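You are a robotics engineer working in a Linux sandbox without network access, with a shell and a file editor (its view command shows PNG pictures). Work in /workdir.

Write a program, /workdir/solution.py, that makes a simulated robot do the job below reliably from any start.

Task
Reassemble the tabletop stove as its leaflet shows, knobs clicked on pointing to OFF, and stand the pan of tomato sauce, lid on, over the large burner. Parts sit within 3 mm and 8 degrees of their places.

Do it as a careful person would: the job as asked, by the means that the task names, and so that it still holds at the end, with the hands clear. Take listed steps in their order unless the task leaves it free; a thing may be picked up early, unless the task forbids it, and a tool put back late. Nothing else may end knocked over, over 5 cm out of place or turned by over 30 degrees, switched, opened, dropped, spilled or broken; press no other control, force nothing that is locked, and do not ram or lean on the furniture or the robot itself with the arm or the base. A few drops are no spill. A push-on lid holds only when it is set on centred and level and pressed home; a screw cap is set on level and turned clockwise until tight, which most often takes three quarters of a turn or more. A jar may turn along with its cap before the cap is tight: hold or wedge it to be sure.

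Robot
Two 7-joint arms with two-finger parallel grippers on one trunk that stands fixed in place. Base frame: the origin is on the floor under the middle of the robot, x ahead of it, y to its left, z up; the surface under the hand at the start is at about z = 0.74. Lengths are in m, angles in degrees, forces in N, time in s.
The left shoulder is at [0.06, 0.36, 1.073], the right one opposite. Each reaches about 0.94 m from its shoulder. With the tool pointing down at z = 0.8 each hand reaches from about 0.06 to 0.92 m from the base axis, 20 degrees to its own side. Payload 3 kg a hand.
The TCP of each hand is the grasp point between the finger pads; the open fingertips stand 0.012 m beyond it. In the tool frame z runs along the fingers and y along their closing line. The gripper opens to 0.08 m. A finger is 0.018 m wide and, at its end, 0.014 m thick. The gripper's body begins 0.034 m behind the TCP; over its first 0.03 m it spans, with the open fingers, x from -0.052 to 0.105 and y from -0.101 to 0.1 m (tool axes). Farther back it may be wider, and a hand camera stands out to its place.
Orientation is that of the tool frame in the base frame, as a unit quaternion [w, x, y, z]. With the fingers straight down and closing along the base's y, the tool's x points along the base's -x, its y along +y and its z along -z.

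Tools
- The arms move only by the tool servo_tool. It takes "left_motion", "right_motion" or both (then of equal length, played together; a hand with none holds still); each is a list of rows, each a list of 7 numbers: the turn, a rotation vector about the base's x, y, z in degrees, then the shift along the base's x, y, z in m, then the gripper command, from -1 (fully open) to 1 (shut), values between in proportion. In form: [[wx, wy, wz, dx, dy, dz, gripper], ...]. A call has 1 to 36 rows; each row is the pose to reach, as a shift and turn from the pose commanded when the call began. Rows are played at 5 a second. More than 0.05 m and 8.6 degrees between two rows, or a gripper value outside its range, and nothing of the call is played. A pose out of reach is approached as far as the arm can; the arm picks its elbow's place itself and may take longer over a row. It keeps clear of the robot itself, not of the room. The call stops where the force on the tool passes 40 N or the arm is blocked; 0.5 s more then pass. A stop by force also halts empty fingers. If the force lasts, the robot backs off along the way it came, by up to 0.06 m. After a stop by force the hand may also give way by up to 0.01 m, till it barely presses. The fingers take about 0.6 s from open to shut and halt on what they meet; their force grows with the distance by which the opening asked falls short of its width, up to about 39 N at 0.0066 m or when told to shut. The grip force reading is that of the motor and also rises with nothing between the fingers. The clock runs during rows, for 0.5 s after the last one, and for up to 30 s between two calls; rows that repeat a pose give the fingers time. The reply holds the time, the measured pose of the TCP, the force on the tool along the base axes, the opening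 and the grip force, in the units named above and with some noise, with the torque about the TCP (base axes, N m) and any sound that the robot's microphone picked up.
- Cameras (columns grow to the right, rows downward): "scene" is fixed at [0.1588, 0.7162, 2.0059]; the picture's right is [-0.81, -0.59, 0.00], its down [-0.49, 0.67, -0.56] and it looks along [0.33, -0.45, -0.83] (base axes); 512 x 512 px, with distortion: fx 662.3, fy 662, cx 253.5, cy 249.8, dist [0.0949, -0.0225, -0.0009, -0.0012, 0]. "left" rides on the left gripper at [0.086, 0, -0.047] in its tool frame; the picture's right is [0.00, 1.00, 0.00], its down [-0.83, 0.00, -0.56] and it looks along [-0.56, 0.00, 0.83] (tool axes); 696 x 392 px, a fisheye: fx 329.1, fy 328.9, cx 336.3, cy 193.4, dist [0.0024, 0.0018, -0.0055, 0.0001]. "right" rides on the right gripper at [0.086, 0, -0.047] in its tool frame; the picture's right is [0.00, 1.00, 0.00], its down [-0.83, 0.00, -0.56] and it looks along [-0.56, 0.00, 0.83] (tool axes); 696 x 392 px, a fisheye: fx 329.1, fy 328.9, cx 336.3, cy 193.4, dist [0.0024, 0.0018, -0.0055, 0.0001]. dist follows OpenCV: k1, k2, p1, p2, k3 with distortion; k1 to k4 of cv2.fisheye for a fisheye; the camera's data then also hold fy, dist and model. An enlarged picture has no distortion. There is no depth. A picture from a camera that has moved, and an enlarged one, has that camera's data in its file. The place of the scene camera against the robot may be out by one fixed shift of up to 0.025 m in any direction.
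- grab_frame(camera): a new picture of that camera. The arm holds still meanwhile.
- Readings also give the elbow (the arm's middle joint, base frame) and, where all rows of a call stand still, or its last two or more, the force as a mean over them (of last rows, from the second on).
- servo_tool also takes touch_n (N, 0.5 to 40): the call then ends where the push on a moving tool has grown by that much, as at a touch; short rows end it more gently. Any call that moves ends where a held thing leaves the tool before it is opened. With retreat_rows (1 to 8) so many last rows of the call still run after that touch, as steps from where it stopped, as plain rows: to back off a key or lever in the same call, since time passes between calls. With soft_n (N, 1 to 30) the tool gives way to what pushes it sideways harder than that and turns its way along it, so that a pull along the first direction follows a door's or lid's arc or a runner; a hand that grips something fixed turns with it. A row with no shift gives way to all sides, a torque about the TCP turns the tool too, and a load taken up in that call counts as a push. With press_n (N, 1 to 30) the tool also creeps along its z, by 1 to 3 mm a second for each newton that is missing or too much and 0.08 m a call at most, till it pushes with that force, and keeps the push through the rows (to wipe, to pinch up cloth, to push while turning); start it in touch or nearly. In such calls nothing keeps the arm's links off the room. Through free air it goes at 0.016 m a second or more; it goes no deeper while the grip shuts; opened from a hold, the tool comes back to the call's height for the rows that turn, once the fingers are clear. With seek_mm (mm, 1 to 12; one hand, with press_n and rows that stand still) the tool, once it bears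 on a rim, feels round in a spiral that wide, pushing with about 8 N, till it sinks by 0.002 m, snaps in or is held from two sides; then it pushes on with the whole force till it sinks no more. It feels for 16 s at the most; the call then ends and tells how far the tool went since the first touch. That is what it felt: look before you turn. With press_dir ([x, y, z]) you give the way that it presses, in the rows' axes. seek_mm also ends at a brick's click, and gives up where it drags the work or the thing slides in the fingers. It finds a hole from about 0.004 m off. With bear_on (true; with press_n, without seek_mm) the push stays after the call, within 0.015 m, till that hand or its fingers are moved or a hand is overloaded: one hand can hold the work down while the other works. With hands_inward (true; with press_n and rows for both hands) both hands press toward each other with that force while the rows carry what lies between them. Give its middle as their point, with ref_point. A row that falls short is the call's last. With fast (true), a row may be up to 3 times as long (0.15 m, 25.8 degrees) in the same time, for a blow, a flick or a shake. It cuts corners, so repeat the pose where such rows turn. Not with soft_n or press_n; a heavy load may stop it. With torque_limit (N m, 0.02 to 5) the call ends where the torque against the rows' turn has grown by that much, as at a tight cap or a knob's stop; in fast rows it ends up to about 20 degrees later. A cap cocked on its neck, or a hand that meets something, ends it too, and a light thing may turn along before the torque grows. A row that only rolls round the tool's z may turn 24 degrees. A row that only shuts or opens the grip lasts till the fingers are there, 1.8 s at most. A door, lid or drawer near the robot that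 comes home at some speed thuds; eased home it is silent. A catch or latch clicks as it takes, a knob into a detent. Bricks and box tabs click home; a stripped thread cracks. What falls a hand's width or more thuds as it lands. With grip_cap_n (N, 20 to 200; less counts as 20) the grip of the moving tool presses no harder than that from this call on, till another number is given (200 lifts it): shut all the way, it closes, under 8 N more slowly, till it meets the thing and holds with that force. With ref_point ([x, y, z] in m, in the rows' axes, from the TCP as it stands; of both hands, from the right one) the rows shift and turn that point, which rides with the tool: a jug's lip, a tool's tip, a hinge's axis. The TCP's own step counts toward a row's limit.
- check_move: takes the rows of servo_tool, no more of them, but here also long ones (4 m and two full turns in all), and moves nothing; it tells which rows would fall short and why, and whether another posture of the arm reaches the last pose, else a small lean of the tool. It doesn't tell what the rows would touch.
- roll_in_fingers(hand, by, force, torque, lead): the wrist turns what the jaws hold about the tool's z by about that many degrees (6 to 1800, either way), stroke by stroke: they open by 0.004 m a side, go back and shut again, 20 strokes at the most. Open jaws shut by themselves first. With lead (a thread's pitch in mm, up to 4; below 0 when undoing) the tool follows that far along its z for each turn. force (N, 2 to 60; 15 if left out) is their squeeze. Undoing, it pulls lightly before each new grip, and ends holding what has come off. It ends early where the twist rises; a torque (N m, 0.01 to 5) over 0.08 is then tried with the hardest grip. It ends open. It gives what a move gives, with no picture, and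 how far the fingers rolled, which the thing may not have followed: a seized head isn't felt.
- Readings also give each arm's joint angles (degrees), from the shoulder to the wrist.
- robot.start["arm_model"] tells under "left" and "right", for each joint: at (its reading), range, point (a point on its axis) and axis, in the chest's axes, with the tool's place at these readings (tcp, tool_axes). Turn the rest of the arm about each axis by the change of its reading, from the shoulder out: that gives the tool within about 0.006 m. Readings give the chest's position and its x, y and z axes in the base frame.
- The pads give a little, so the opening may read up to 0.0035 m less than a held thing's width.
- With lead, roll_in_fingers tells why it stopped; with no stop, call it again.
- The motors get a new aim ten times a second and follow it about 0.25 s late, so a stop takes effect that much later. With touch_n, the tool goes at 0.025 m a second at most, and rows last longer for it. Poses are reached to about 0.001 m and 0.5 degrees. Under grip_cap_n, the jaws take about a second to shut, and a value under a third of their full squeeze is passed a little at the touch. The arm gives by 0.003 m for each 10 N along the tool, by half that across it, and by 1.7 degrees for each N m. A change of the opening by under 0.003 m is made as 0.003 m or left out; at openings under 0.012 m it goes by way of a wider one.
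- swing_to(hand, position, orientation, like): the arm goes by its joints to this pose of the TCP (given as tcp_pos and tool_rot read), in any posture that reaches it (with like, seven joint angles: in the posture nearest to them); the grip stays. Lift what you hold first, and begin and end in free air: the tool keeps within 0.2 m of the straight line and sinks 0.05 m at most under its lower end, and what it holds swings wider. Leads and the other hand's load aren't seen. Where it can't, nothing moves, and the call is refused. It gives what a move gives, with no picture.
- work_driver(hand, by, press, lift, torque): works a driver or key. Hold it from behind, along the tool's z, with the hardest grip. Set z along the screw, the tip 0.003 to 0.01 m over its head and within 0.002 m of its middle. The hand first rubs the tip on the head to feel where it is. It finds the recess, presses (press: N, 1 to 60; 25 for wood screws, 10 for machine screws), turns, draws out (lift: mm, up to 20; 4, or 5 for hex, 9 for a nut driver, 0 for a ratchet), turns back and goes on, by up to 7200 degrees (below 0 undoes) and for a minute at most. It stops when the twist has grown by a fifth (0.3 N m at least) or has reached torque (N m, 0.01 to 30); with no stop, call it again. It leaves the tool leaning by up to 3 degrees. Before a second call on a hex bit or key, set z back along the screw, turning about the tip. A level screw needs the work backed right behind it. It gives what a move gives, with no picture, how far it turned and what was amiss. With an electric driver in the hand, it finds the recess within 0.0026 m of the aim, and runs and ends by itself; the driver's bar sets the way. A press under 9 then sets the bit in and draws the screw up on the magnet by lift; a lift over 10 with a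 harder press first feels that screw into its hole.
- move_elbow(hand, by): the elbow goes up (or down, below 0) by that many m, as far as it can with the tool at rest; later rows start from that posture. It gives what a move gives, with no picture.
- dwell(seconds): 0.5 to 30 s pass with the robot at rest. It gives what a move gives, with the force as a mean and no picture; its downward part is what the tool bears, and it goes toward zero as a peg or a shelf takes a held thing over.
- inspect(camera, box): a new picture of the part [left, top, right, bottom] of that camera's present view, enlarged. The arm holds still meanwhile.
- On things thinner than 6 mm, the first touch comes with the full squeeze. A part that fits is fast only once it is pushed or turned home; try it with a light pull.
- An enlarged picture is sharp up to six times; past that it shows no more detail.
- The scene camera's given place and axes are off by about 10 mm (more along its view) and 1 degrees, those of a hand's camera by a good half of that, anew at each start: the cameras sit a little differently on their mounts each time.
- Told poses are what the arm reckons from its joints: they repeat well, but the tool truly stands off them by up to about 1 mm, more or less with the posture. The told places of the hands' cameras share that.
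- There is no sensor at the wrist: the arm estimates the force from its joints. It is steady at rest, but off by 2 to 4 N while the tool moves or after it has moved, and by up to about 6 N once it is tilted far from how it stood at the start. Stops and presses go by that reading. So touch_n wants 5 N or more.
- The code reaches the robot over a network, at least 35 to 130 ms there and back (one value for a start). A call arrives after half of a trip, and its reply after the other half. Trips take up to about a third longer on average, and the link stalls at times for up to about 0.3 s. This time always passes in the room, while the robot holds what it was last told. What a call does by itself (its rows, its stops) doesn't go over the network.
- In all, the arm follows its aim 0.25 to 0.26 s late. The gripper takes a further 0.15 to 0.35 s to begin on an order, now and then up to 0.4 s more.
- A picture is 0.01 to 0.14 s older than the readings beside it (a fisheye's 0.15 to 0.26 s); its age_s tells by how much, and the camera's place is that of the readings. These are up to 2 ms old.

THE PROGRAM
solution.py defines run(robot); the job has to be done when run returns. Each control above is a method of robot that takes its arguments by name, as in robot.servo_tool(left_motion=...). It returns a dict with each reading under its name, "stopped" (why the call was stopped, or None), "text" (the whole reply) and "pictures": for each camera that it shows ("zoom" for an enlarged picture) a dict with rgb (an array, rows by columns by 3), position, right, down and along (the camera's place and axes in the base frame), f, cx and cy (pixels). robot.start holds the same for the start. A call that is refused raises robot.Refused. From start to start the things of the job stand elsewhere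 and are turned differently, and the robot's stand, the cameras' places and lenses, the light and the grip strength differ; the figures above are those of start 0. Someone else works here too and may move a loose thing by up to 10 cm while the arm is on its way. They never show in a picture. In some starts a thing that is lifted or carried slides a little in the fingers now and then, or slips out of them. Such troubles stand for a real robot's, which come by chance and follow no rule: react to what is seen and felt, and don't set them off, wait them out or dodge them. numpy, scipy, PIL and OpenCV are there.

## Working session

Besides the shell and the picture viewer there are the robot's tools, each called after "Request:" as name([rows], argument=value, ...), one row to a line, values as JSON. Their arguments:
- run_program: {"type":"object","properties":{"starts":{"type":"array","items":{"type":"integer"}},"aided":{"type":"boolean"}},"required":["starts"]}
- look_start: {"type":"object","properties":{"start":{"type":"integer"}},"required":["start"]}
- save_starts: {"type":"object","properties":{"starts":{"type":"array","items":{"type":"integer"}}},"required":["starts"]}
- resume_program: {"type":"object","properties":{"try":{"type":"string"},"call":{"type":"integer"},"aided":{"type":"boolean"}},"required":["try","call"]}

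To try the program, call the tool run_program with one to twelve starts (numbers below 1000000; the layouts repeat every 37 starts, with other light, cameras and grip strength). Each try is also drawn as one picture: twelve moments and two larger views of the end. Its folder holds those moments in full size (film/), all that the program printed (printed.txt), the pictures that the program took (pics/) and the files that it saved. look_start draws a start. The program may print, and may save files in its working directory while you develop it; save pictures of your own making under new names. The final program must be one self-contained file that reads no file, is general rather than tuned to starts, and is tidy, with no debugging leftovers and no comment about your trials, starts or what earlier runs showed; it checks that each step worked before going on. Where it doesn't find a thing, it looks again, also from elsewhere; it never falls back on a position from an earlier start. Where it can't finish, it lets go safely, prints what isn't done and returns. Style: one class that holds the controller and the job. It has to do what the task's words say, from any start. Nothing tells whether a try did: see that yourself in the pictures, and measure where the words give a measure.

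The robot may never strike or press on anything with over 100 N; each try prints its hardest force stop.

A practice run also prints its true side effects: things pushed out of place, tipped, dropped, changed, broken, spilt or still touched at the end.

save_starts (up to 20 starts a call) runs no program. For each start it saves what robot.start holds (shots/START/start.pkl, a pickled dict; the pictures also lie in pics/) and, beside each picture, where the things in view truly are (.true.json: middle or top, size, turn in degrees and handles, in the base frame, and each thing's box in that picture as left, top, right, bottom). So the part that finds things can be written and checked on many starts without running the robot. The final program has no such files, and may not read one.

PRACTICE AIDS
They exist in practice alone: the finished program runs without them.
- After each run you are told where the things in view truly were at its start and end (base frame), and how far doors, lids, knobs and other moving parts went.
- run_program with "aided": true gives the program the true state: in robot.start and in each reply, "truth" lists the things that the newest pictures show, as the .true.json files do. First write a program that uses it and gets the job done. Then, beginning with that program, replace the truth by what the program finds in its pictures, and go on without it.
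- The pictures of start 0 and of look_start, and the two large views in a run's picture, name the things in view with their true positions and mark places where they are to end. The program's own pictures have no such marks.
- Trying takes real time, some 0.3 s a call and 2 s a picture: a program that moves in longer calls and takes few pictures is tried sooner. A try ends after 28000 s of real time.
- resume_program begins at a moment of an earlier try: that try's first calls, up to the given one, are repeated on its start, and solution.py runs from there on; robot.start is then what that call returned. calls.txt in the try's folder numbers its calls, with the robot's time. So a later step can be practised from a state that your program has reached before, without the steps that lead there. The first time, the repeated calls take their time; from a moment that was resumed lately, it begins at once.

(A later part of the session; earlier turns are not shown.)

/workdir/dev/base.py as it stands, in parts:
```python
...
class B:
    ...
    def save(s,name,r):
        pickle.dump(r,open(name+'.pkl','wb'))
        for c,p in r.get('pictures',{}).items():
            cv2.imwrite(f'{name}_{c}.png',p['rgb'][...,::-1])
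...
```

Request:
run_program(starts=[347,348,349,350,351,352,353,354,355,356,357,358])

```text
start 347: the program ran to its end; ended at 789 s after 441 calls; force stops 0; side effects: none; picture: runs/050_start347/film.png
truly, at the start (base frame, m): tabletop stove middle [0.586, -0.116, 0.779], turned -89.0 degrees; mixer tube middle [0.731, -0.033, 0.755], turned -63.0 degrees; large burner crown middle [0.726, 0.343, 0.749], turned -70.0 degrees; large flame cap middle [0.769, -0.096, 0.745], turned -109.0 degrees; pan stand middle [0.609, 0.215, 0.766], turned -100.0 degrees; mixer tube middle [0.753, 0.031, 0.755], turned -99.0 degrees; medium burner crown middle [0.933, 0.304, 0.749], turned -98.0 degrees; medium flame cap middle [0.743, -0.253, 0.745], turned -103.0 degrees; pan stand middle [0.811, 0.207, 0.766], turned -95.0 degrees; mixer tube middle [0.818, 0.02, 0.755], turned -82.0 degrees; small burner crown middle [0.839, 0.336, 0.749], turned 5.0 degrees; small flame cap middle [0.81, -0.277, 0.745], turned -84.0 degrees; pan stand middle [0.597, 0.368, 0.766], turned -86.0 degrees; small sauce pan middle [0.898, -0.498, 0.762], turned -100.0 degrees; pan lid middle [0.699, -0.471, 0.759], turned -98.0 degrees; control knob middle [0.49, -0.407, 0.752], turned -71.0 degrees
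truly, at the end (base frame, m): tabletop stove middle [0.586, -0.116, 0.779], turned -89.0 degrees; large burner crown middle [0.606, 0.029, 0.815], turned -88.0 degrees; large flame cap middle [0.61, 0.029, 0.826], turned -97.0 degrees; pan stand middle [0.618, -0.26, 0.816], turned -89.0 degrees; medium burner crown middle [0.61, -0.116, 0.815], turned -89.0 degrees; medium flame cap middle [0.614, -0.116, 0.826], turned -121.0 degrees; pan stand middle [0.615, -0.116, 0.816], turned -88.0 degrees; small burner crown middle [0.613, -0.261, 0.815], turned -89.0 degrees; small flame cap middle [0.618, -0.261, 0.826], turned -113.0 degrees; pan stand middle [0.61, 0.029, 0.816], turned -89.0 degrees; small sauce pan middle [0.591, 0.08, 0.864], turned 112.0 degrees; pan lid middle [0.611, 0.029, 0.9], turned -96.0 degrees; control knob middle [0.512, -0.118, 0.805], turned -89.0 degrees; control knob middle [0.508, 0.027, 0.805], turned -89.0 degrees; control knob middle [0.516, -0.263, 0.805], turned -88.0 degrees; jar lid middle [0.57, 0.603, 0.747], turned -90.0 degrees
The stove is assembled and the lidded pan stands on it.

start 348: the program ran to its end; ended at 891 s after 477 calls; force stops 0; side effects: none; picture: runs/050_start348/film.png
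truly, at the start (base frame, m): tabletop stove middle [0.61, -0.098, 0.779], turned -91.0 degrees; mixer tube middle [0.761, 0.085, 0.755], turned -79.0 degrees; large burner crown middle [0.7, 0.378, 0.749], turned -44.0 degrees; large flame cap middle [0.777, -0.123, 0.745], turned -115.0 degrees; pan stand middle [0.587, 0.213, 0.766], turned -102.0 degrees; mixer tube middle [0.793, 0.04, 0.755], turned -107.0 degrees; medium burner crown middle [0.735, 0.205, 0.749], turned -93.0 degrees; medium flame cap middle [0.761, -0.235, 0.745], turned -89.0 degrees; pan stand middle [0.873, 0.183, 0.766], turned -85.0 degrees; mixer tube middle [0.768, -0.046, 0.755], turned -64.0 degrees; small burner crown middle [0.863, 0.353, 0.749], turned -18.0 degrees; small flame cap middle [0.823, -0.305, 0.745], turned -98.0 degrees; pan stand middle [0.519, 0.374, 0.766], turned -103.0 degrees; small sauce pan middle [0.875, -0.489, 0.762], turned -109.0 degrees; pan lid middle [0.677, -0.45, 0.759], turned -90.0 degrees; control knob middle [0.443, -0.349, 0.752], turned -100.0 degrees
truly, at the end (base frame, m): tabletop stove middle [0.61, -0.098, 0.779], turned -91.0 degrees; large burner crown middle [0.637, 0.047, 0.815], turned -91.0 degrees; large flame cap middle [0.642, 0.046, 0.826], turned -156.0 degrees; pan stand middle [0.639, -0.099, 0.816], turned -92.0 degrees; medium burner crown middle [0.634, -0.098, 0.815], turned -91.0 degrees; medium flame cap middle [0.638, -0.098, 0.826], turned -120.0 degrees; pan stand middle [0.636, -0.244, 0.816], turned -91.0 degrees; small burner crown middle [0.631, -0.243, 0.815], turned -92.0 degrees; small flame cap middle [0.636, -0.243, 0.826], turned -130.0 degrees; pan stand middle [0.641, 0.046, 0.816], turned -92.0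 degrees; small sauce pan middle [0.623, 0.097, 0.864], turned 109.0 degrees; pan lid middle [0.641, 0.046, 0.9], turned -91.0 degrees; control knob middle [0.539, 0.048, 0.805], turned -91.0 degrees; control knob middle [0.536, -0.097, 0.805], turned -91.0 degrees; control knob middle [0.533, -0.242, 0.805], turned -91.0 degrees; jar lid middle [0.57, 0.603, 0.747], turned -90.0 degrees
Setback: the large crown does not go into its place.
The stove is assembled and the lidded pan stands on it.

start 349: the program ran to its end; ended at 784 s after 439 calls; force stops 0; side effects: none; picture: runs/050_start349/film.png
truly, at the start (base frame, m): tabletop stove middle [0.607, -0.108, 0.779], turned -85.0 degrees; mixer tube middle [0.816, 0.077, 0.755], turned -88.0 degrees; large burner crown middle [0.696, 0.347, 0.749], turned -77.0 degrees; large flame cap middle [0.795, -0.098, 0.745], turned -85.0 degrees; pan stand middle [0.57, 0.211, 0.766], turned -84.0 degrees; mixer tube middle [0.83, 0.033, 0.755], turned -61.0 degrees; medium burner crown middle [0.929, 0.266, 0.749], turned -135.0 degrees; medium flame cap middle [0.825, -0.183, 0.745], turned -94.0 degrees; pan stand middle [0.757, 0.218, 0.766], turned -82.0 degrees; mixer tube middle [0.779, -0.039, 0.755], turned -60.0 degrees; small burner crown middle [0.9, 0.38, 0.749], turned 2.0 degrees; small flame cap middle [0.784, -0.27, 0.745], turned -81.0 degrees; pan stand middle [0.553, 0.393, 0.766], turned -69.0 degrees; small sauce pan middle [0.867, -0.479, 0.762], turned -102.0 degrees; pan lid middle [0.677, -0.455, 0.759], turned -95.0 degrees; control knob middle [0.484, -0.383, 0.752], turned -101.0 degrees
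truly, at the end (base frame, m): tabletop stove middle [0.607, -0.108, 0.779], turned -85.0 degrees; large burner crown middle [0.617, 0.038, 0.815], turned -84.0 degrees; large flame cap middle [0.621, 0.039, 0.826], turned -80.0 degrees; pan stand middle [0.649, -0.249, 0.816], turned -85.0 degrees; medium burner crown middle [0.63, -0.106, 0.815], turned -84.0 degrees; medium flame cap middle [0.634, -0.106, 0.826], turned -99.0 degrees; pan stand middle [0.621, 0.038, 0.816], turned -85.0 degrees; small burner crown middle [0.645, -0.251, 0.815], turned -85.0 degrees; small flame cap middle [0.649, -0.25, 0.826], turned -85.0 degrees; pan stand middle [0.635, -0.105, 0.816], turned -85.0 degrees; small sauce pan middle [0.598, 0.088, 0.864], turned 116.0 degrees; pan lid middle [0.621, 0.038, 0.9], turned -100.0 degrees; control knob middle [0.534, -0.115, 0.805], turned -84.0 degrees; control knob middle [0.548, -0.259, 0.805], turned -84.0 degrees; control knob middle [0.52, 0.029, 0.805], turned -85.0 degrees; jar lid middle [0.57, 0.603, 0.747], turned -90.0 degrees
The stove is assembled and the lidded pan stands on it.

start 350: the program ran to its end; ended at 792 s after 424 calls; force stops 0; side effects: none; picture: runs/050_start350/film.png
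truly, at the start (base frame, m): tabletop stove middle [0.593, -0.126, 0.779], turned -89.0 degrees; mixer tube middle [0.749, 0.059, 0.755], turned -94.0 degrees; large burner crown middle [0.726, 0.343, 0.749], turned -70.0 degrees; large flame cap middle [0.803, -0.138, 0.745], turned -101.0 degrees; pan stand middle [0.538, 0.193, 0.766], turned -111.0 degrees; mixer tube middle [0.737, -0.052, 0.755], turned -61.0 degrees; medium burner crown middle [0.869, 0.336, 0.749], turned -117.0 degrees; medium flame cap middle [0.793, -0.232, 0.745], turned -96.0 degrees; pan stand middle [0.797, 0.2, 0.766], turned -115.0 degrees; mixer tube middle [0.727, -0.134, 0.755], turned -72.0 degrees; small burner crown middle [0.817, 0.441, 0.749], turned -17.0 degrees; small flame cap middle [0.755, -0.334, 0.745], turned -59.0 degrees; pan stand middle [0.592, 0.395, 0.766], turned -107.0 degrees; small sauce pan middle [0.831, -0.522, 0.762], turned -97.0 degrees; pan lid middle [0.677, -0.45, 0.759], turned -90.0 degrees; control knob middle [0.438, -0.277, 0.752], turned -101.0 degrees
truly, at the end (base frame, m): tabletop stove middle [0.593, -0.126, 0.779], turned -89.0 degrees; large burner crown middle [0.614, 0.02, 0.815], turned -89.0 degrees; large flame cap middle [0.62, 0.021, 0.826], turned -96.0 degrees; pan stand middle [0.624, -0.27, 0.816], turned -89.0 degrees; medium burner crown middle [0.617, -0.125, 0.815], turned -89.0 degrees; medium flame cap middle [0.622, -0.125, 0.826], turned -95.0 degrees; pan stand middle [0.621, -0.126, 0.816], turned -89.0 degrees; small burner crown middle [0.619, -0.27, 0.815], turned -89.0 degrees; small flame cap middle [0.624, -0.27, 0.826], turned -58.0 degrees; pan stand middle [0.618, 0.019, 0.816], turned -89.0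 degrees; small sauce pan middle [0.598, 0.071, 0.864], turned 111.0 degrees; pan lid middle [0.618, 0.02, 0.9], turned -84.0 degrees; control knob middle [0.521, -0.272, 0.805], turned -90.0 degrees; control knob middle [0.516, 0.018, 0.805], turned -89.0 degrees; control knob middle [0.519, -0.127, 0.805], turned -89.0 degrees; jar lid middle [0.57, 0.603, 0.747], turned -90.0 degrees
The stove is assembled and the lidded pan stands on it.

start 351: the program ran to its end; ended at 803 s after 444 calls; force stops 0; side effects: none; picture: runs/050_start351/film.png
truly, at the start (base frame, m): tabletop stove middle [0.6, -0.106, 0.779], turned -84.0 degrees; mixer tube middle [0.826, 0.051, 0.755], turned -111.0 degrees; large burner crown middle [0.675, 0.386, 0.749], turned -72.0 degrees; large flame cap middle [0.792, -0.109, 0.745], turned -114.0 degrees; pan stand middle [0.556, 0.218, 0.766], turned -86.0 degrees; mixer tube middle [0.831, -0.032, 0.755], turned -100.0 degrees; medium burner crown middle [0.879, 0.332, 0.749], turned -116.0 degrees; medium flame cap middle [0.809, -0.239, 0.745], turned -106.0 degrees; pan stand middle [0.716, 0.216, 0.766], turned -85.0 degrees; mixer tube middle [0.767, 0.03, 0.755], turned -120.0 degrees; small burner crown middle [0.789, 0.352, 0.749], turned -36.0 degrees; small flame cap middle [0.821, -0.329, 0.745], turned -87.0 degrees; pan stand middle [0.506, 0.376, 0.766], turned -89.0 degrees; small sauce pan middle [0.822, -0.505, 0.762], turned -90.0 degrees; pan lid middle [0.677, -0.45, 0.759], turned -90.0 degrees; control knob middle [0.498, -0.411, 0.752], turned -53.0 degrees
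truly, at the end (base frame, m): tabletop stove middle [0.6, -0.106, 0.779], turned -84.0 degrees; large burner crown middle [0.608, 0.041, 0.815], turned -84.0 degrees; large flame cap middle [0.612, 0.041, 0.826], turned -128.0 degrees; pan stand middle [0.643, -0.246, 0.816], turned -84.0 degrees; medium burner crown middle [0.623, -0.103, 0.815], turned -84.0 degrees; medium flame cap middle [0.627, -0.102, 0.826], turned -89.0 degrees; pan stand middle [0.612, 0.041, 0.816], turned -84.0 degrees; small burner crown middle [0.639, -0.247, 0.815], turned -86.0 degrees; small flame cap middle [0.643, -0.247, 0.826], turned -92.0 degrees; pan stand middle [0.627, -0.102, 0.816], turned -84.0 degrees; small sauce pan middle [0.589, 0.09, 0.864], turned 115.0 degrees; pan lid middle [0.613, 0.042, 0.9], turned -94.0 degrees; control knob middle [0.511, 0.031, 0.805], turned -84.0 degrees; control knob middle [0.542, -0.258, 0.805], turned -84.0 degrees; control knob middle [0.526, -0.114, 0.805], turned -85.0 degrees; jar lid middle [0.57, 0.603, 0.747], turned -90.0 degrees
The stove is assembled and the lidded pan stands on it.

start 352: the program ran to its end; ended at 773 s after 440 calls; force stops 0; side effects: none; picture: runs/050_start352/film.png
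truly, at the start (base frame, m): tabletop stove middle [0.611, -0.096, 0.779], turned -91.0 degrees; mixer tube middle [0.827, 0.071, 0.755], turned -75.0 degrees; large burner crown middle [0.67, 0.369, 0.749], turned -44.0 degrees; large flame cap middle [0.782, -0.141, 0.745], turned -97.0 degrees; pan stand middle [0.613, 0.216, 0.766], turned -85.0 degrees; mixer tube middle [0.755, -0.072, 0.755], turned -112.0 degrees; medium burner crown middle [0.937, 0.289, 0.749], turned -97.0 degrees; medium flame cap middle [0.769, -0.223, 0.745], turned -80.0 degrees; pan stand middle [0.76, 0.206, 0.766], turned -89.0 degrees; mixer tube middle [0.811, -0.058, 0.755], turned -58.0 degrees; small burner crown middle [0.801, 0.435, 0.749], turned -41.0 degrees; small flame cap middle [0.832, -0.317, 0.745], turned -101.0 degrees; pan stand middle [0.504, 0.379, 0.766], turned -62.0 degrees; small sauce pan middle [0.902, -0.501, 0.762], turned -114.0 degrees; pan lid middle [0.688, -0.439, 0.759], turned -91.0 degrees; control knob middle [0.504, -0.39, 0.752], turned -95.0 degrees
truly, at the end (base frame, m): tabletop stove middle [0.611, -0.096, 0.779], turned -91.0 degrees; large burner crown middle [0.637, 0.049, 0.815], turned -91.0 degrees; large flame cap middle [0.641, 0.048, 0.826], turned -68.0 degrees; pan stand middle [0.636, -0.241, 0.816], turned -91.0 degrees; medium burner crown middle [0.635, -0.097, 0.815], turned -91.0 degrees; medium flame cap middle [0.64, -0.097, 0.826], turned -61.0 degrees; pan stand middle [0.641, 0.049, 0.816], turned -91.0 degrees; small burner crown middle [0.632, -0.241, 0.815], turned -91.0 degrees; small flame cap middle [0.637, -0.241, 0.826], turned -121.0 degrees; pan stand middle [0.638, -0.097, 0.816], turned -91.0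 degrees; small sauce pan middle [0.623, 0.099, 0.864], turned 109.0 degrees; pan lid middle [0.641, 0.048, 0.9], turned -91.0 degrees; control knob middle [0.534, -0.24, 0.805], turned -91.0 degrees; control knob middle [0.539, 0.05, 0.805], turned -91.0 degrees; control knob middle [0.537, -0.095, 0.805], turned -91.0 degrees; jar lid middle [0.57, 0.603, 0.747], turned -90.0 degrees
The stove is assembled and the lidded pan stands on it.

start 353: the program ran to its end; ended at 837 s after 445 calls; force stops 0; side effects: none; picture: runs/050_start353/film.png
truly, at the start (base frame, m): tabletop stove middle [0.604, -0.104, 0.779], turned -95.0 degrees; mixer tube middle [0.837, 0.105, 0.755], turned -72.0 degrees; large burner crown middle [0.726, 0.343, 0.749], turned -70.0 degrees; large flame cap middle [0.787, -0.073, 0.745], turned -91.0 degrees; pan stand middle [0.535, 0.216, 0.766], turned -94.0 degrees; mixer tube middle [0.765, -0.017, 0.755], turned -95.0 degrees; medium burner crown middle [0.932, 0.277, 0.749], turned -92.0 degrees; medium flame cap middle [0.8, -0.15, 0.745], turned -81.0 degrees; pan stand middle [0.744, 0.215, 0.766], turned -80.0 degrees; mixer tube middle [0.811, 0.017, 0.755], turned -93.0 degrees; small burner crown middle [0.842, 0.349, 0.749], turned -46.0 degrees; small flame cap middle [0.821, -0.257, 0.745], turned -97.0 degrees; pan stand middle [0.589, 0.373, 0.766], turned -102.0 degrees; small sauce pan middle [0.906, -0.509, 0.762], turned -94.0 degrees; pan lid middle [0.678, -0.45, 0.759], turned -87.0 degrees; control knob middle [0.56, -0.402, 0.752], turned -84.0 degrees
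truly, at the end (base frame, m): tabletop stove middle [0.604, -0.104, 0.779], turned -95.0 degrees; large burner crown middle [0.641, 0.038, 0.815], turned -96.0 degrees; large flame cap middle [0.646, 0.037, 0.826], turned -97.0 degrees; pan stand middle [0.619, -0.251, 0.816], turned -95.0 degrees; medium burner crown middle [0.628, -0.106, 0.815], turned -95.0 degrees; medium flame cap middle [0.632, -0.107, 0.826], turned -97.0 degrees; pan stand middle [0.633, -0.106, 0.816], turned -95.0 degrees; small burner crown middle [0.615, -0.251, 0.815], turned -96.0 degrees; small flame cap middle [0.619, -0.252, 0.826], turned -73.0 degrees; pan stand middle [0.646, 0.037, 0.816], turned -95.0 degrees; small sauce pan middle [0.632, 0.09, 0.864], turned 104.0 degrees; pan lid middle [0.646, 0.038, 0.9], turned -83.0 degrees; control knob middle [0.544, 0.047, 0.805], turned -95.0 degrees; control knob middle [0.517, -0.242, 0.805], turned -95.0 degrees; control knob middle [0.531, -0.097, 0.805], turned -95.0 degrees; jar lid middle [0.57, 0.603, 0.747], turned -90.0 degrees
Setback: the large crown is not between the fingers.
The stove is assembled and the lidded pan stands on it.

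start 354: the program ran to its end; ended at 795 s after 443 calls; force stops 0; side effects: none; picture: runs/050_start354/film.png
truly, at the start (base frame, m): tabletop stove middle [0.623, -0.106, 0.779], turned -88.0 degrees; mixer tube middle [0.824, 0.075, 0.755], turned -123.0 degrees; large burner crown middle [0.68, 0.363, 0.749], turned -64.0 degrees; large flame cap middle [0.808, -0.082, 0.745], turned -97.0 degrees; pan stand middle [0.49, 0.222, 0.766], turned -90.0 degrees; mixer tube middle [0.829, -0.017, 0.755], turned -86.0 degrees; medium burner crown middle [0.787, 0.319, 0.749], turned -94.0 degrees; medium flame cap middle [0.779, -0.186, 0.745], turned -88.0 degrees; pan stand middle [0.773, 0.202, 0.766], turned -81.0 degrees; mixer tube middle [0.78, 0.051, 0.755], turned -108.0 degrees; small burner crown middle [0.891, 0.341, 0.749], turned -4.0 degrees; small flame cap middle [0.778, -0.253, 0.745], turned -107.0 degrees; pan stand middle [0.539, 0.377, 0.766], turned -92.0 degrees; small sauce pan middle [0.882, -0.486, 0.762], turned -109.0 degrees; pan lid middle [0.68, -0.449, 0.759], turned -86.0 degrees; control knob middle [0.47, -0.299, 0.752], turned -87.0 degrees
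truly, at the end (base frame, m): tabletop stove middle [0.623, -0.106, 0.779], turned -88.0 degrees; large burner crown middle [0.643, 0.04, 0.815], turned -89.0 degrees; large flame cap middle [0.648, 0.04, 0.826], turned -116.0 degrees; pan stand middle [0.656, -0.251, 0.816], turned -88.0 degrees; medium burner crown middle [0.647, -0.106, 0.815], turned -88.0 degrees; medium flame cap middle [0.651, -0.106, 0.826], turned -87.0 degrees; pan stand middle [0.647, 0.039, 0.816], turned -88.0 degrees; small burner crown middle [0.652, -0.251, 0.815], turned -88.0 degrees; small flame cap middle [0.657, -0.252, 0.826], turned 135.0 degrees; pan stand middle [0.651, -0.105, 0.816], turned -88.0 degrees; small sauce pan middle [0.626, 0.089, 0.864], turned 112.0 degrees; pan lid middle [0.646, 0.038, 0.9], turned -85.0 degrees; control knob middle [0.554, -0.254, 0.805], turned -88.0 degrees; control knob middle [0.545, 0.036, 0.805], turned -88.0 degrees; control knob middle [0.549, -0.109, 0.805], turned -88.0 degrees; jar lid middle [0.57, 0.603, 0.747], turned -90.0 degrees
Setback: the stand slipped out of the fingers.
The stove is assembled and the lidded pan stands on it.

start 355: the program ran to its end; ended at 788 s after 442 calls; force stops 0; side effects: none; picture: runs/050_start355/film.png
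truly, at the start (base frame, m): tabletop stove middle [0.594, -0.111, 0.779], turned -88.0 degrees; mixer tube middle [0.769, 0.113, 0.755], turned -128.0 degrees; large burner crown middle [0.818, 0.251, 0.749], turned -97.0 degrees; large flame cap middle [0.811, -0.101, 0.745], turned -117.0 degrees; pan stand middle [0.538, 0.213, 0.766], turned -104.0 degrees; mixer tube middle [0.753, -0.015, 0.755], turned -118.0 degrees; medium burner crown middle [0.919, 0.232, 0.749], turned -133.0 degrees; medium flame cap middle [0.802, -0.205, 0.745], turned -122.0 degrees; pan stand middle [0.699, 0.207, 0.766], turned -92.0 degrees; mixer tube middle [0.742, 0.052, 0.755], turned -99.0 degrees; small burner crown middle [0.797, 0.448, 0.749], turned -55.0 degrees; small flame cap middle [0.779, -0.313, 0.745], turned -91.0 degrees; pan stand middle [0.537, 0.398, 0.766], turned -77.0 degrees; small sauce pan middle [0.856, -0.496, 0.762], turned -110.0 degrees; pan lid middle [0.677, -0.45, 0.759], turned -90.0 degrees; control knob middle [0.462, -0.368, 0.752], turned -88.0 degrees
truly, at the end (base frame, m): tabletop stove middle [0.594, -0.111, 0.779], turned -88.0 degrees; large burner crown middle [0.613, 0.034, 0.815], turned -88.0 degrees; large flame cap middle [0.617, 0.035, 0.826], turned -116.0 degrees; pan stand middle [0.629, -0.255, 0.816], turned -88.0 degrees; medium burner crown middle [0.619, -0.111, 0.815], turned -87.0 degrees; medium flame cap middle [0.623, -0.111, 0.826], turned -140.0 degrees; pan stand middle [0.616, 0.034, 0.816], turned -88.0 degrees; small burner crown middle [0.624, -0.256, 0.815], turned -87.0 degrees; small flame cap middle [0.628, -0.256, 0.826], turned -99.0 degrees; pan stand middle [0.623, -0.11, 0.816], turned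 -88.0 degrees; small sauce pan middle [0.596, 0.085, 0.864], turned 112.0 degrees; pan lid middle [0.617, 0.035, 0.9], turned -88.0 degrees; control knob middle [0.515, 0.031, 0.805], turned -88.0 degrees; control knob middle [0.52, -0.114, 0.805], turned -88.0 degrees; control knob middle [0.526, -0.259, 0.805], turned -88.0 degrees; jar lid middle [0.57, 0.603, 0.747], turned -90.0 degrees
The stove is assembled and the lidded pan stands on it.

start 356: the program ran to its end; ended at 793 s after 448 calls; force stops 0; side effects: none; picture: runs/050_start356/film.png
truly, at the start (base frame, m): tabletop stove middle [0.65, -0.117, 0.779], turned -89.0 degrees; mixer tube middle [0.833, 0.079, 0.755], turned -70.0 degrees; large burner crown middle [0.726, 0.343, 0.749], turned -70.0 degrees; large flame cap middle [0.813, -0.147, 0.745], turned -93.0 degrees; pan stand middle [0.491, 0.213, 0.766], turned -82.0 degrees; mixer tube middle [0.793, -0.072, 0.755], turned -110.0 degrees; medium burner crown middle [0.922, 0.267, 0.749], turned -123.0 degrees; medium flame cap middle [0.804, -0.229, 0.745], turned -82.0 degrees; pan stand middle [0.771, 0.196, 0.766], turned -73.0 degrees; mixer tube middle [0.785, 0.018, 0.755], turned -84.0 degrees; small burner crown middle [0.822, 0.332, 0.749], turned -57.0 degrees; small flame cap middle [0.82, -0.302, 0.745], turned -74.0 degrees; pan stand middle [0.587, 0.378, 0.766], turned -101.0 degrees; small sauce pan middle [0.837, -0.514, 0.762], turned -99.0 degrees; pan lid middle [0.671, -0.443, 0.759], turned -89.0 degrees; control knob middle [0.473, -0.376, 0.752], turned -88.0 degrees
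truly, at the end (base frame, m): tabletop stove middle [0.65, -0.117, 0.779], turned -89.0 degrees; large burner crown middle [0.672, 0.027, 0.815], turned -89.0 degrees; large flame cap middle [0.677, 0.027, 0.826], turned -92.0 degrees; pan stand middle [0.68, -0.262, 0.816], turned -89.0 degrees; medium burner crown middle [0.674, -0.117, 0.815], turned -89.0 degrees; medium flame cap middle [0.679, -0.117, 0.826], turned -52.0 degrees; pan stand middle [0.678, -0.117, 0.816], turned -89.0 degrees; small burner crown middle [0.676, -0.262, 0.815], turned -90.0 degrees; small flame cap middle [0.681, -0.262, 0.826], turned -84.0 degrees; pan stand middle [0.676, 0.027, 0.816], turned -89.0 degrees; small sauce pan middle [0.657, 0.079, 0.864], turned 110.0 degrees; pan lid middle [0.676, 0.028, 0.9], turned -89.0 degrees; control knob middle [0.574, 0.026, 0.805], turned -89.0 degrees; control knob middle [0.576, -0.119, 0.805], turned -90.0 degrees; control knob middle [0.578, -0.264, 0.805], turned -89.0 degrees; jar lid middle [0.57, 0.603, 0.747], turned -90.0 degrees
The stove is assembled and the lidded pan stands on it.

start 357: the program ran to its end; ended at 786 s after 453 calls; force stops 0; side effects: none; picture: runs/050_start357/film.png
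truly, at the start (base frame, m): tabletop stove middle [0.629, -0.127, 0.779], turned -92.0 degrees; mixer tube middle [0.827, 0.007, 0.755], turned -79.0 degrees; large burner crown middle [0.667, 0.394, 0.749], turned -106.0 degrees; large flame cap middle [0.813, -0.094, 0.745], turned -95.0 degrees; pan stand middle [0.504, 0.19, 0.766], turned -101.0 degrees; mixer tube middle [0.836, -0.025, 0.755], turned -78.0 degrees; medium burner crown middle [0.876, 0.338, 0.749], turned -139.0 degrees; medium flame cap middle [0.811, -0.205, 0.745], turned -92.0 degrees; pan stand middle [0.824, 0.199, 0.766], turned -122.0 degrees; mixer tube middle [0.782, -0.013, 0.755], turned -79.0 degrees; small burner crown middle [0.756, 0.416, 0.749], turned -8.0 degrees; small flame cap middle [0.829, -0.312, 0.745], turned -72.0 degrees; pan stand middle [0.509, 0.399, 0.766], turned -112.0 degrees; small sauce pan middle [0.865, -0.502, 0.762], turned -90.0 degrees; pan lid middle [0.68, -0.466, 0.759], turned -84.0 degrees; control knob middle [0.449, -0.341, 0.752], turned -96.0 degrees
truly, at the end (base frame, m): tabletop stove middle [0.629, -0.127, 0.779], turned -92.0 degrees; large burner crown middle [0.658, 0.017, 0.815], turned -92.0 degrees; large flame cap middle [0.662, 0.017, 0.826], turned -117.0 degrees; pan stand middle [0.653, -0.272, 0.816], turned -92.0 degrees; medium burner crown middle [0.653, -0.128, 0.815], turned -92.0 degrees; medium flame cap middle [0.658, -0.128, 0.826], turned -54.0 degrees; pan stand middle [0.663, 0.017, 0.816], turned -92.0 degrees; small burner crown middle [0.647, -0.273, 0.815], turned -92.0 degrees; small flame cap middle [0.651, -0.273, 0.826], turned -104.0 degrees; pan stand middle [0.657, -0.128, 0.816], turned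 -92.0 degrees; small sauce pan middle [0.646, 0.068, 0.864], turned 108.0 degrees; pan lid middle [0.663, 0.016, 0.9], turned -86.0 degrees; control knob middle [0.55, -0.269, 0.805], turned -92.0 degrees; control knob middle [0.56, 0.021, 0.805], turned -92.0 degrees; control knob middle [0.555, -0.124, 0.805], turned -92.0 degrees; jar lid middle [0.57, 0.603, 0.747], turned -90.0 degrees
The stove is assembled and the lidded pan stands on it.

start 358: the program ran to its end; ended at 859 s after 468 calls; force stops 0; side effects: none; picture: runs/050_start358/film.png
truly, at the start (base frame, m): tabletop stove middle [0.64, -0.104, 0.779], turned -87.0 degrees; mixer tube middle [0.829, 0.081, 0.755], turned -119.0 degrees; large burner crown middle [0.728, 0.34, 0.749], turned -86.0 degrees; large flame cap middle [0.803, -0.108, 0.745], turned -90.0 degrees; pan stand middle [0.608, 0.225, 0.766], turned -91.0 degrees; mixer tube middle [0.782, -0.051, 0.755], turned -96.0 degrees; medium burner crown middle [0.9, 0.24, 0.749], turned -152.0 degrees; medium flame cap middle [0.819, -0.223, 0.745], turned -101.0 degrees; pan stand middle [0.753, 0.21, 0.766], turned -83.0 degrees; mixer tube middle [0.828, 0.009, 0.755], turned -63.0 degrees; small burner crown middle [0.913, 0.334, 0.749], turned -63.0 degrees; small flame cap middle [0.82, -0.313, 0.745], turned -83.0 degrees; pan stand middle [0.585, 0.391, 0.766], turned -104.0 degrees; small sauce pan middle [0.835, -0.505, 0.762], turned -94.0 degrees; pan lid middle [0.675, -0.43, 0.759], turned -91.0 degrees; control knob middle [0.447, -0.304, 0.752], turned -69.0 degrees
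truly, at the end (base frame, m): tabletop stove middle [0.64, -0.104, 0.779], turned -87.0 degrees; large burner crown middle [0.658, 0.042, 0.815], turned -87.0 degrees; large flame cap middle [0.662, 0.042, 0.826], turned -88.0 degrees; pan stand middle [0.675, -0.249, 0.816], turned -88.0 degrees; medium burner crown middle [0.664, -0.103, 0.815], turned -88.0 degrees; medium flame cap middle [0.669, -0.102, 0.826], turned -89.0 degrees; pan stand middle [0.669, -0.103, 0.816], turned -88.0 degrees; small burner crown middle [0.671, -0.248, 0.815], turned -86.0 degrees; small flame cap middle [0.675, -0.247, 0.826], turned -91.0 degrees; pan stand middle [0.661, 0.041, 0.816], turned -87.0 degrees; small sauce pan middle [0.641, 0.092, 0.864], turned 113.0 degrees; pan lid middle [0.662, 0.041, 0.9], turned -89.0 degrees; control knob middle [0.56, 0.037, 0.805], turned -87.0 degrees; control knob middle [0.573, -0.253, 0.805], turned -87.0 degrees; control knob middle [0.567, -0.108, 0.805], turned -87.0 degrees; jar lid middle [0.57, 0.603, 0.747], turned -90.0 degrees
Setback: the knob slipped out of the fingers.
The stove is assembled and the lidded pan stands on it.
```

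```bash
cd /workdir && cmp solution.py bak/v12_clean.py && cmp solution.py runs/050_start358/solution.py && python3 dev/ends.py <<'E'
347|586 -116 -89|606 29 -88 610 -116 -89 613 -261 -89|610 29 614 -116 618 -261|618 -260 -89 615 -116 -88 610 29 -89|591 80 112|611 29|512 -118 -89 508 27 -89 516 -263 -88
348|610 -98 -91|637 47 -91 634 -98 -91 631 -243 -92|642 46 638 -98 636 -243|639 -99 -92 636 -244 -91 641 46 -92|623 97 109|641 46|539 48 -91 536 -97 -91 533 -242 -91
349|607 -108 -85|617 38 -84 630 -106 -84 645 -251 -85|621 39 634 -106 649 -250|649 -249 -85 621 38 -85 635 -105 -85|598 88 116|621 38|534 -115 -84 548 -259 -84 520 29 -85
350|593 -126 -89|614 20 -89 617 -125 -89 619 -270 -89|620 21 622 -125 624 -270|624 -270 -89 621 -126 -89 618 19 -89|598 71 111|618 20|521 -272 -90 516 18 -89 519 -127 -89
351|600 -106 -84|608 41 -84 623 -103 -84 639 -247 -86|612 41 627 -102 643 -247|643 -246 -84 612 41 -84 627 -102 -84|589 90 115|613 42|511 31 -84 542 -258 -84 526 -114 -85
352|611 -96 -91|637 49 -91 635 -97 -91 632 -241 -91|641 48 640 -97 637 -241|636 -241 -91 641 49 -91 638 -97 -91|623 99 109|641 48|534 -240 -91 539 50 -91 537 -95 -91
353|604 -104 -95|641 38 -96 628 -106 -95 615 -251 -96|646 37 632 -107 619 -252|619 -251 -95 633 -106 -95 646 37 -95|632 90 104|646 38|544 47 -95 517 -242 -95 531 -97 -95
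354|623 -106 -88|643 40 -89 647 -106 -88 652 -251 -88|648 40 651 -106 657 -252|656 -251 -88 647 39 -88 651 -105 -88|626 89 112|646 38|554 -254 -88 545 36 -88 549 -109 -88
355|594 -111 -88|613 34 -88 619 -111 -87 624 -256 -87|617 35 623 -111 628 -256|629 -255 -88 616 34 -88 623 -110 -88|596 85 112|617 35|515 31 -88 520 -114 -88 526 -259 -88
356|650 -117 -89|672 27 -89 674 -117 -89 676 -262 -90|677 27 679 -117 681 -262|680 -262 -89 678 -117 -89 676 27 -89|657 79 110|676 28|574 26 -89 576 -119 -90 578 -264 -89
357|629 -127 -92|658 17 -92 653 -128 -92 647 -273 -92|662 17 658 -128 651 -273|653 -272 -92 663 17 -92 657 -128 -92|646 68 108|663 16|550 -269 -92 560 21 -92 555 -124 -92
358|640 -104 -87|658 42 -87 664 -103 -88 671 -248 -86|662 42 669 -102 675 -247|675 -249 -88 669 -103 -88 661 41 -87|641 92 113|662 41|560 37 -87 573 -253 -87 567 -108 -87
E
echo "tries with a slip:"; grep -l slipped runs/047_start*/printed.txt runs/050_start*/printed.txt | wc -l; cat runs/047_start*/printed.txt runs/050_start*/printed.txt | sort | uniq -c
python3 - <<'E'
import glob
from PIL import Image
ims=[Image.open(f'/workdir/runs/050_start{s}/film.png').crop((180,660,480,880)) for s in range(347,359)]
W=Image.new('RGB',(1200,660))
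for i,im in enumerate(ims):
    f=sorted(glob.glob(f'/workdir/runs/050_start{347+i}/film/*'))[-1]
    p=Image.open(f).convert('RGB'); w,h=p.size
    W.paste(p.crop((int(.12*w),int(.12*h),int(.92*w),int(.71*h))).resize((300,220)),(i%4*300,i//4*220))
W.save('/workdir/view/final_ends.png'); print(f)
E
```

```text
347 mm: crown 0.8 cap 0.8 stand 1.2 knob 0.2 pan 1.1 lid 0.8 | deg: crown 0 stand 0 knob 0 pan 0
348 mm: crown 0.8 cap 1.3 stand 1.1 knob 0.5 pan 0.7 lid 0.4 | deg: crown 1 stand 1 knob 0 pan 0
349 mm: crown 1.1 cap 1.1 stand 1.0 knob 0.9 pan 0.8 lid 1.5 | deg: crown 0 stand 0 knob 0 pan 0
350 mm: crown 0.8 cap 2.0 stand 0.9 knob 0.8 pan 1.6 lid 0.7 | deg: crown 0 stand 0 knob 1 pan 0
351 mm: crown 0.7 cap 1.3 stand 1.3 knob 0.7 pan 0.6 lid 1.6 | deg: crown 2 stand 0 knob 1 pan 1
352 mm: crown 0.7 cap 1.1 stand 1.1 knob 0.8 pan 1.0 lid 0.4 | deg: crown 0 stand 0 knob 0 pan 0
353 mm: crown 1.0 cap 1.2 stand 1.3 knob 0.7 pan 0.4 lid 1.1 | deg: crown 1 stand 0 knob 0 pan 1
354 mm: crown 1.2 cap 2.3 stand 1.2 knob 0.9 pan 1.1 lid 0.8 | deg: crown 1 stand 0 knob 0 pan 0
355 mm: crown 1.6 cap 1.5 stand 1.5 knob 0.5 pan 0.2 lid 0.7 | deg: crown 1 stand 0 knob 0 pan 0
356 mm: crown 1.6 cap 2.1 stand 1.6 knob 0.9 pan 0.4 lid 0.5 | deg: crown 1 stand 0 knob 1 pan 1
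357 mm: crown 0.4 cap 1.0 stand 1.6 knob 0.5 pan 0.6 lid 0.5 | deg: crown 0 stand 0 knob 0 pan 0
358 mm: crown 1.2 cap 1.2 stand 1.5 knob 1.1 pan 1.0 lid 1.1 | deg: crown 1 stand 1 knob 0 pan 0
tries with a slip:
8
      2 Setback: something has been moved.
      2 Setback: the knob slipped out of the fingers.
      1 Setback: the large crown does not go into its place.
      2 Setback: the large crown is not between the fingers.
      2 Setback: the lid slipped out of the fingers.
      1 Setback: the medium crown is not between the fingers.
      1 Setback: the medium crown slipped out of the fingers.
      1 Setback: the pan is not where it should be.
      1 Setback: the pan slipped out of the fingers.
      2 Setback: the small cap slipped out of the fingers.
      1 Setback: the small crown slipped out of the fingers.
      4 Setback: the stand slipped out of the fingers.
     24 The stove is assembled and the lidded pan stands on it.
/workdir/runs/050_start358/film/11_859s.png
```

View /workdir/view/final_ends.png

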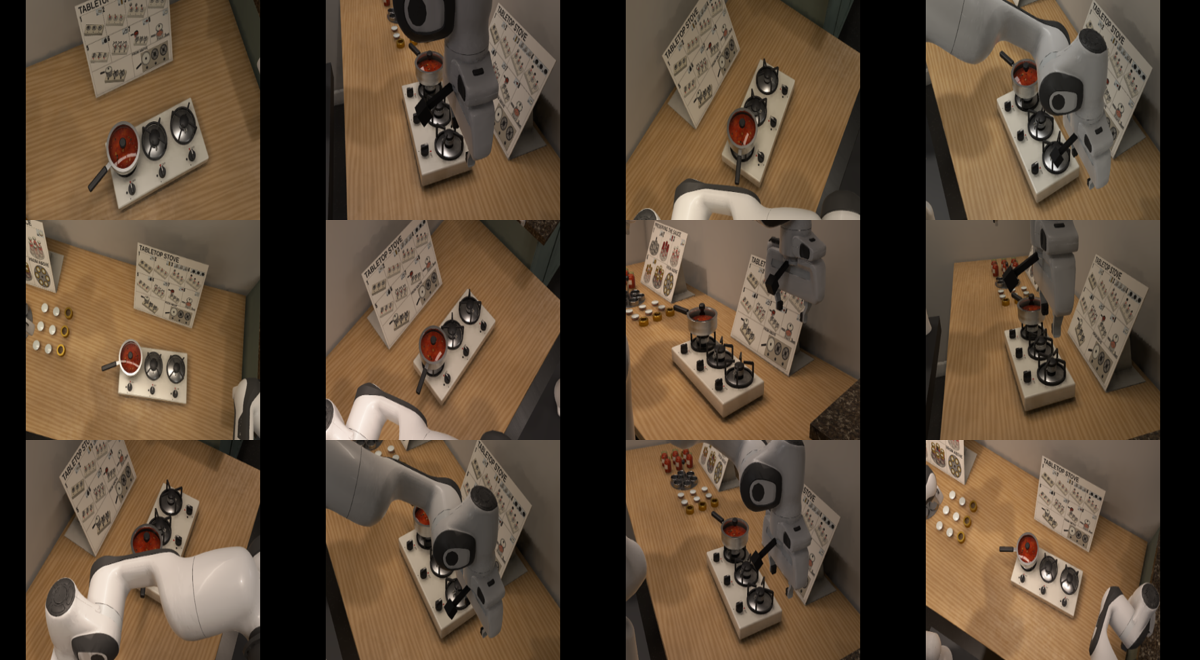

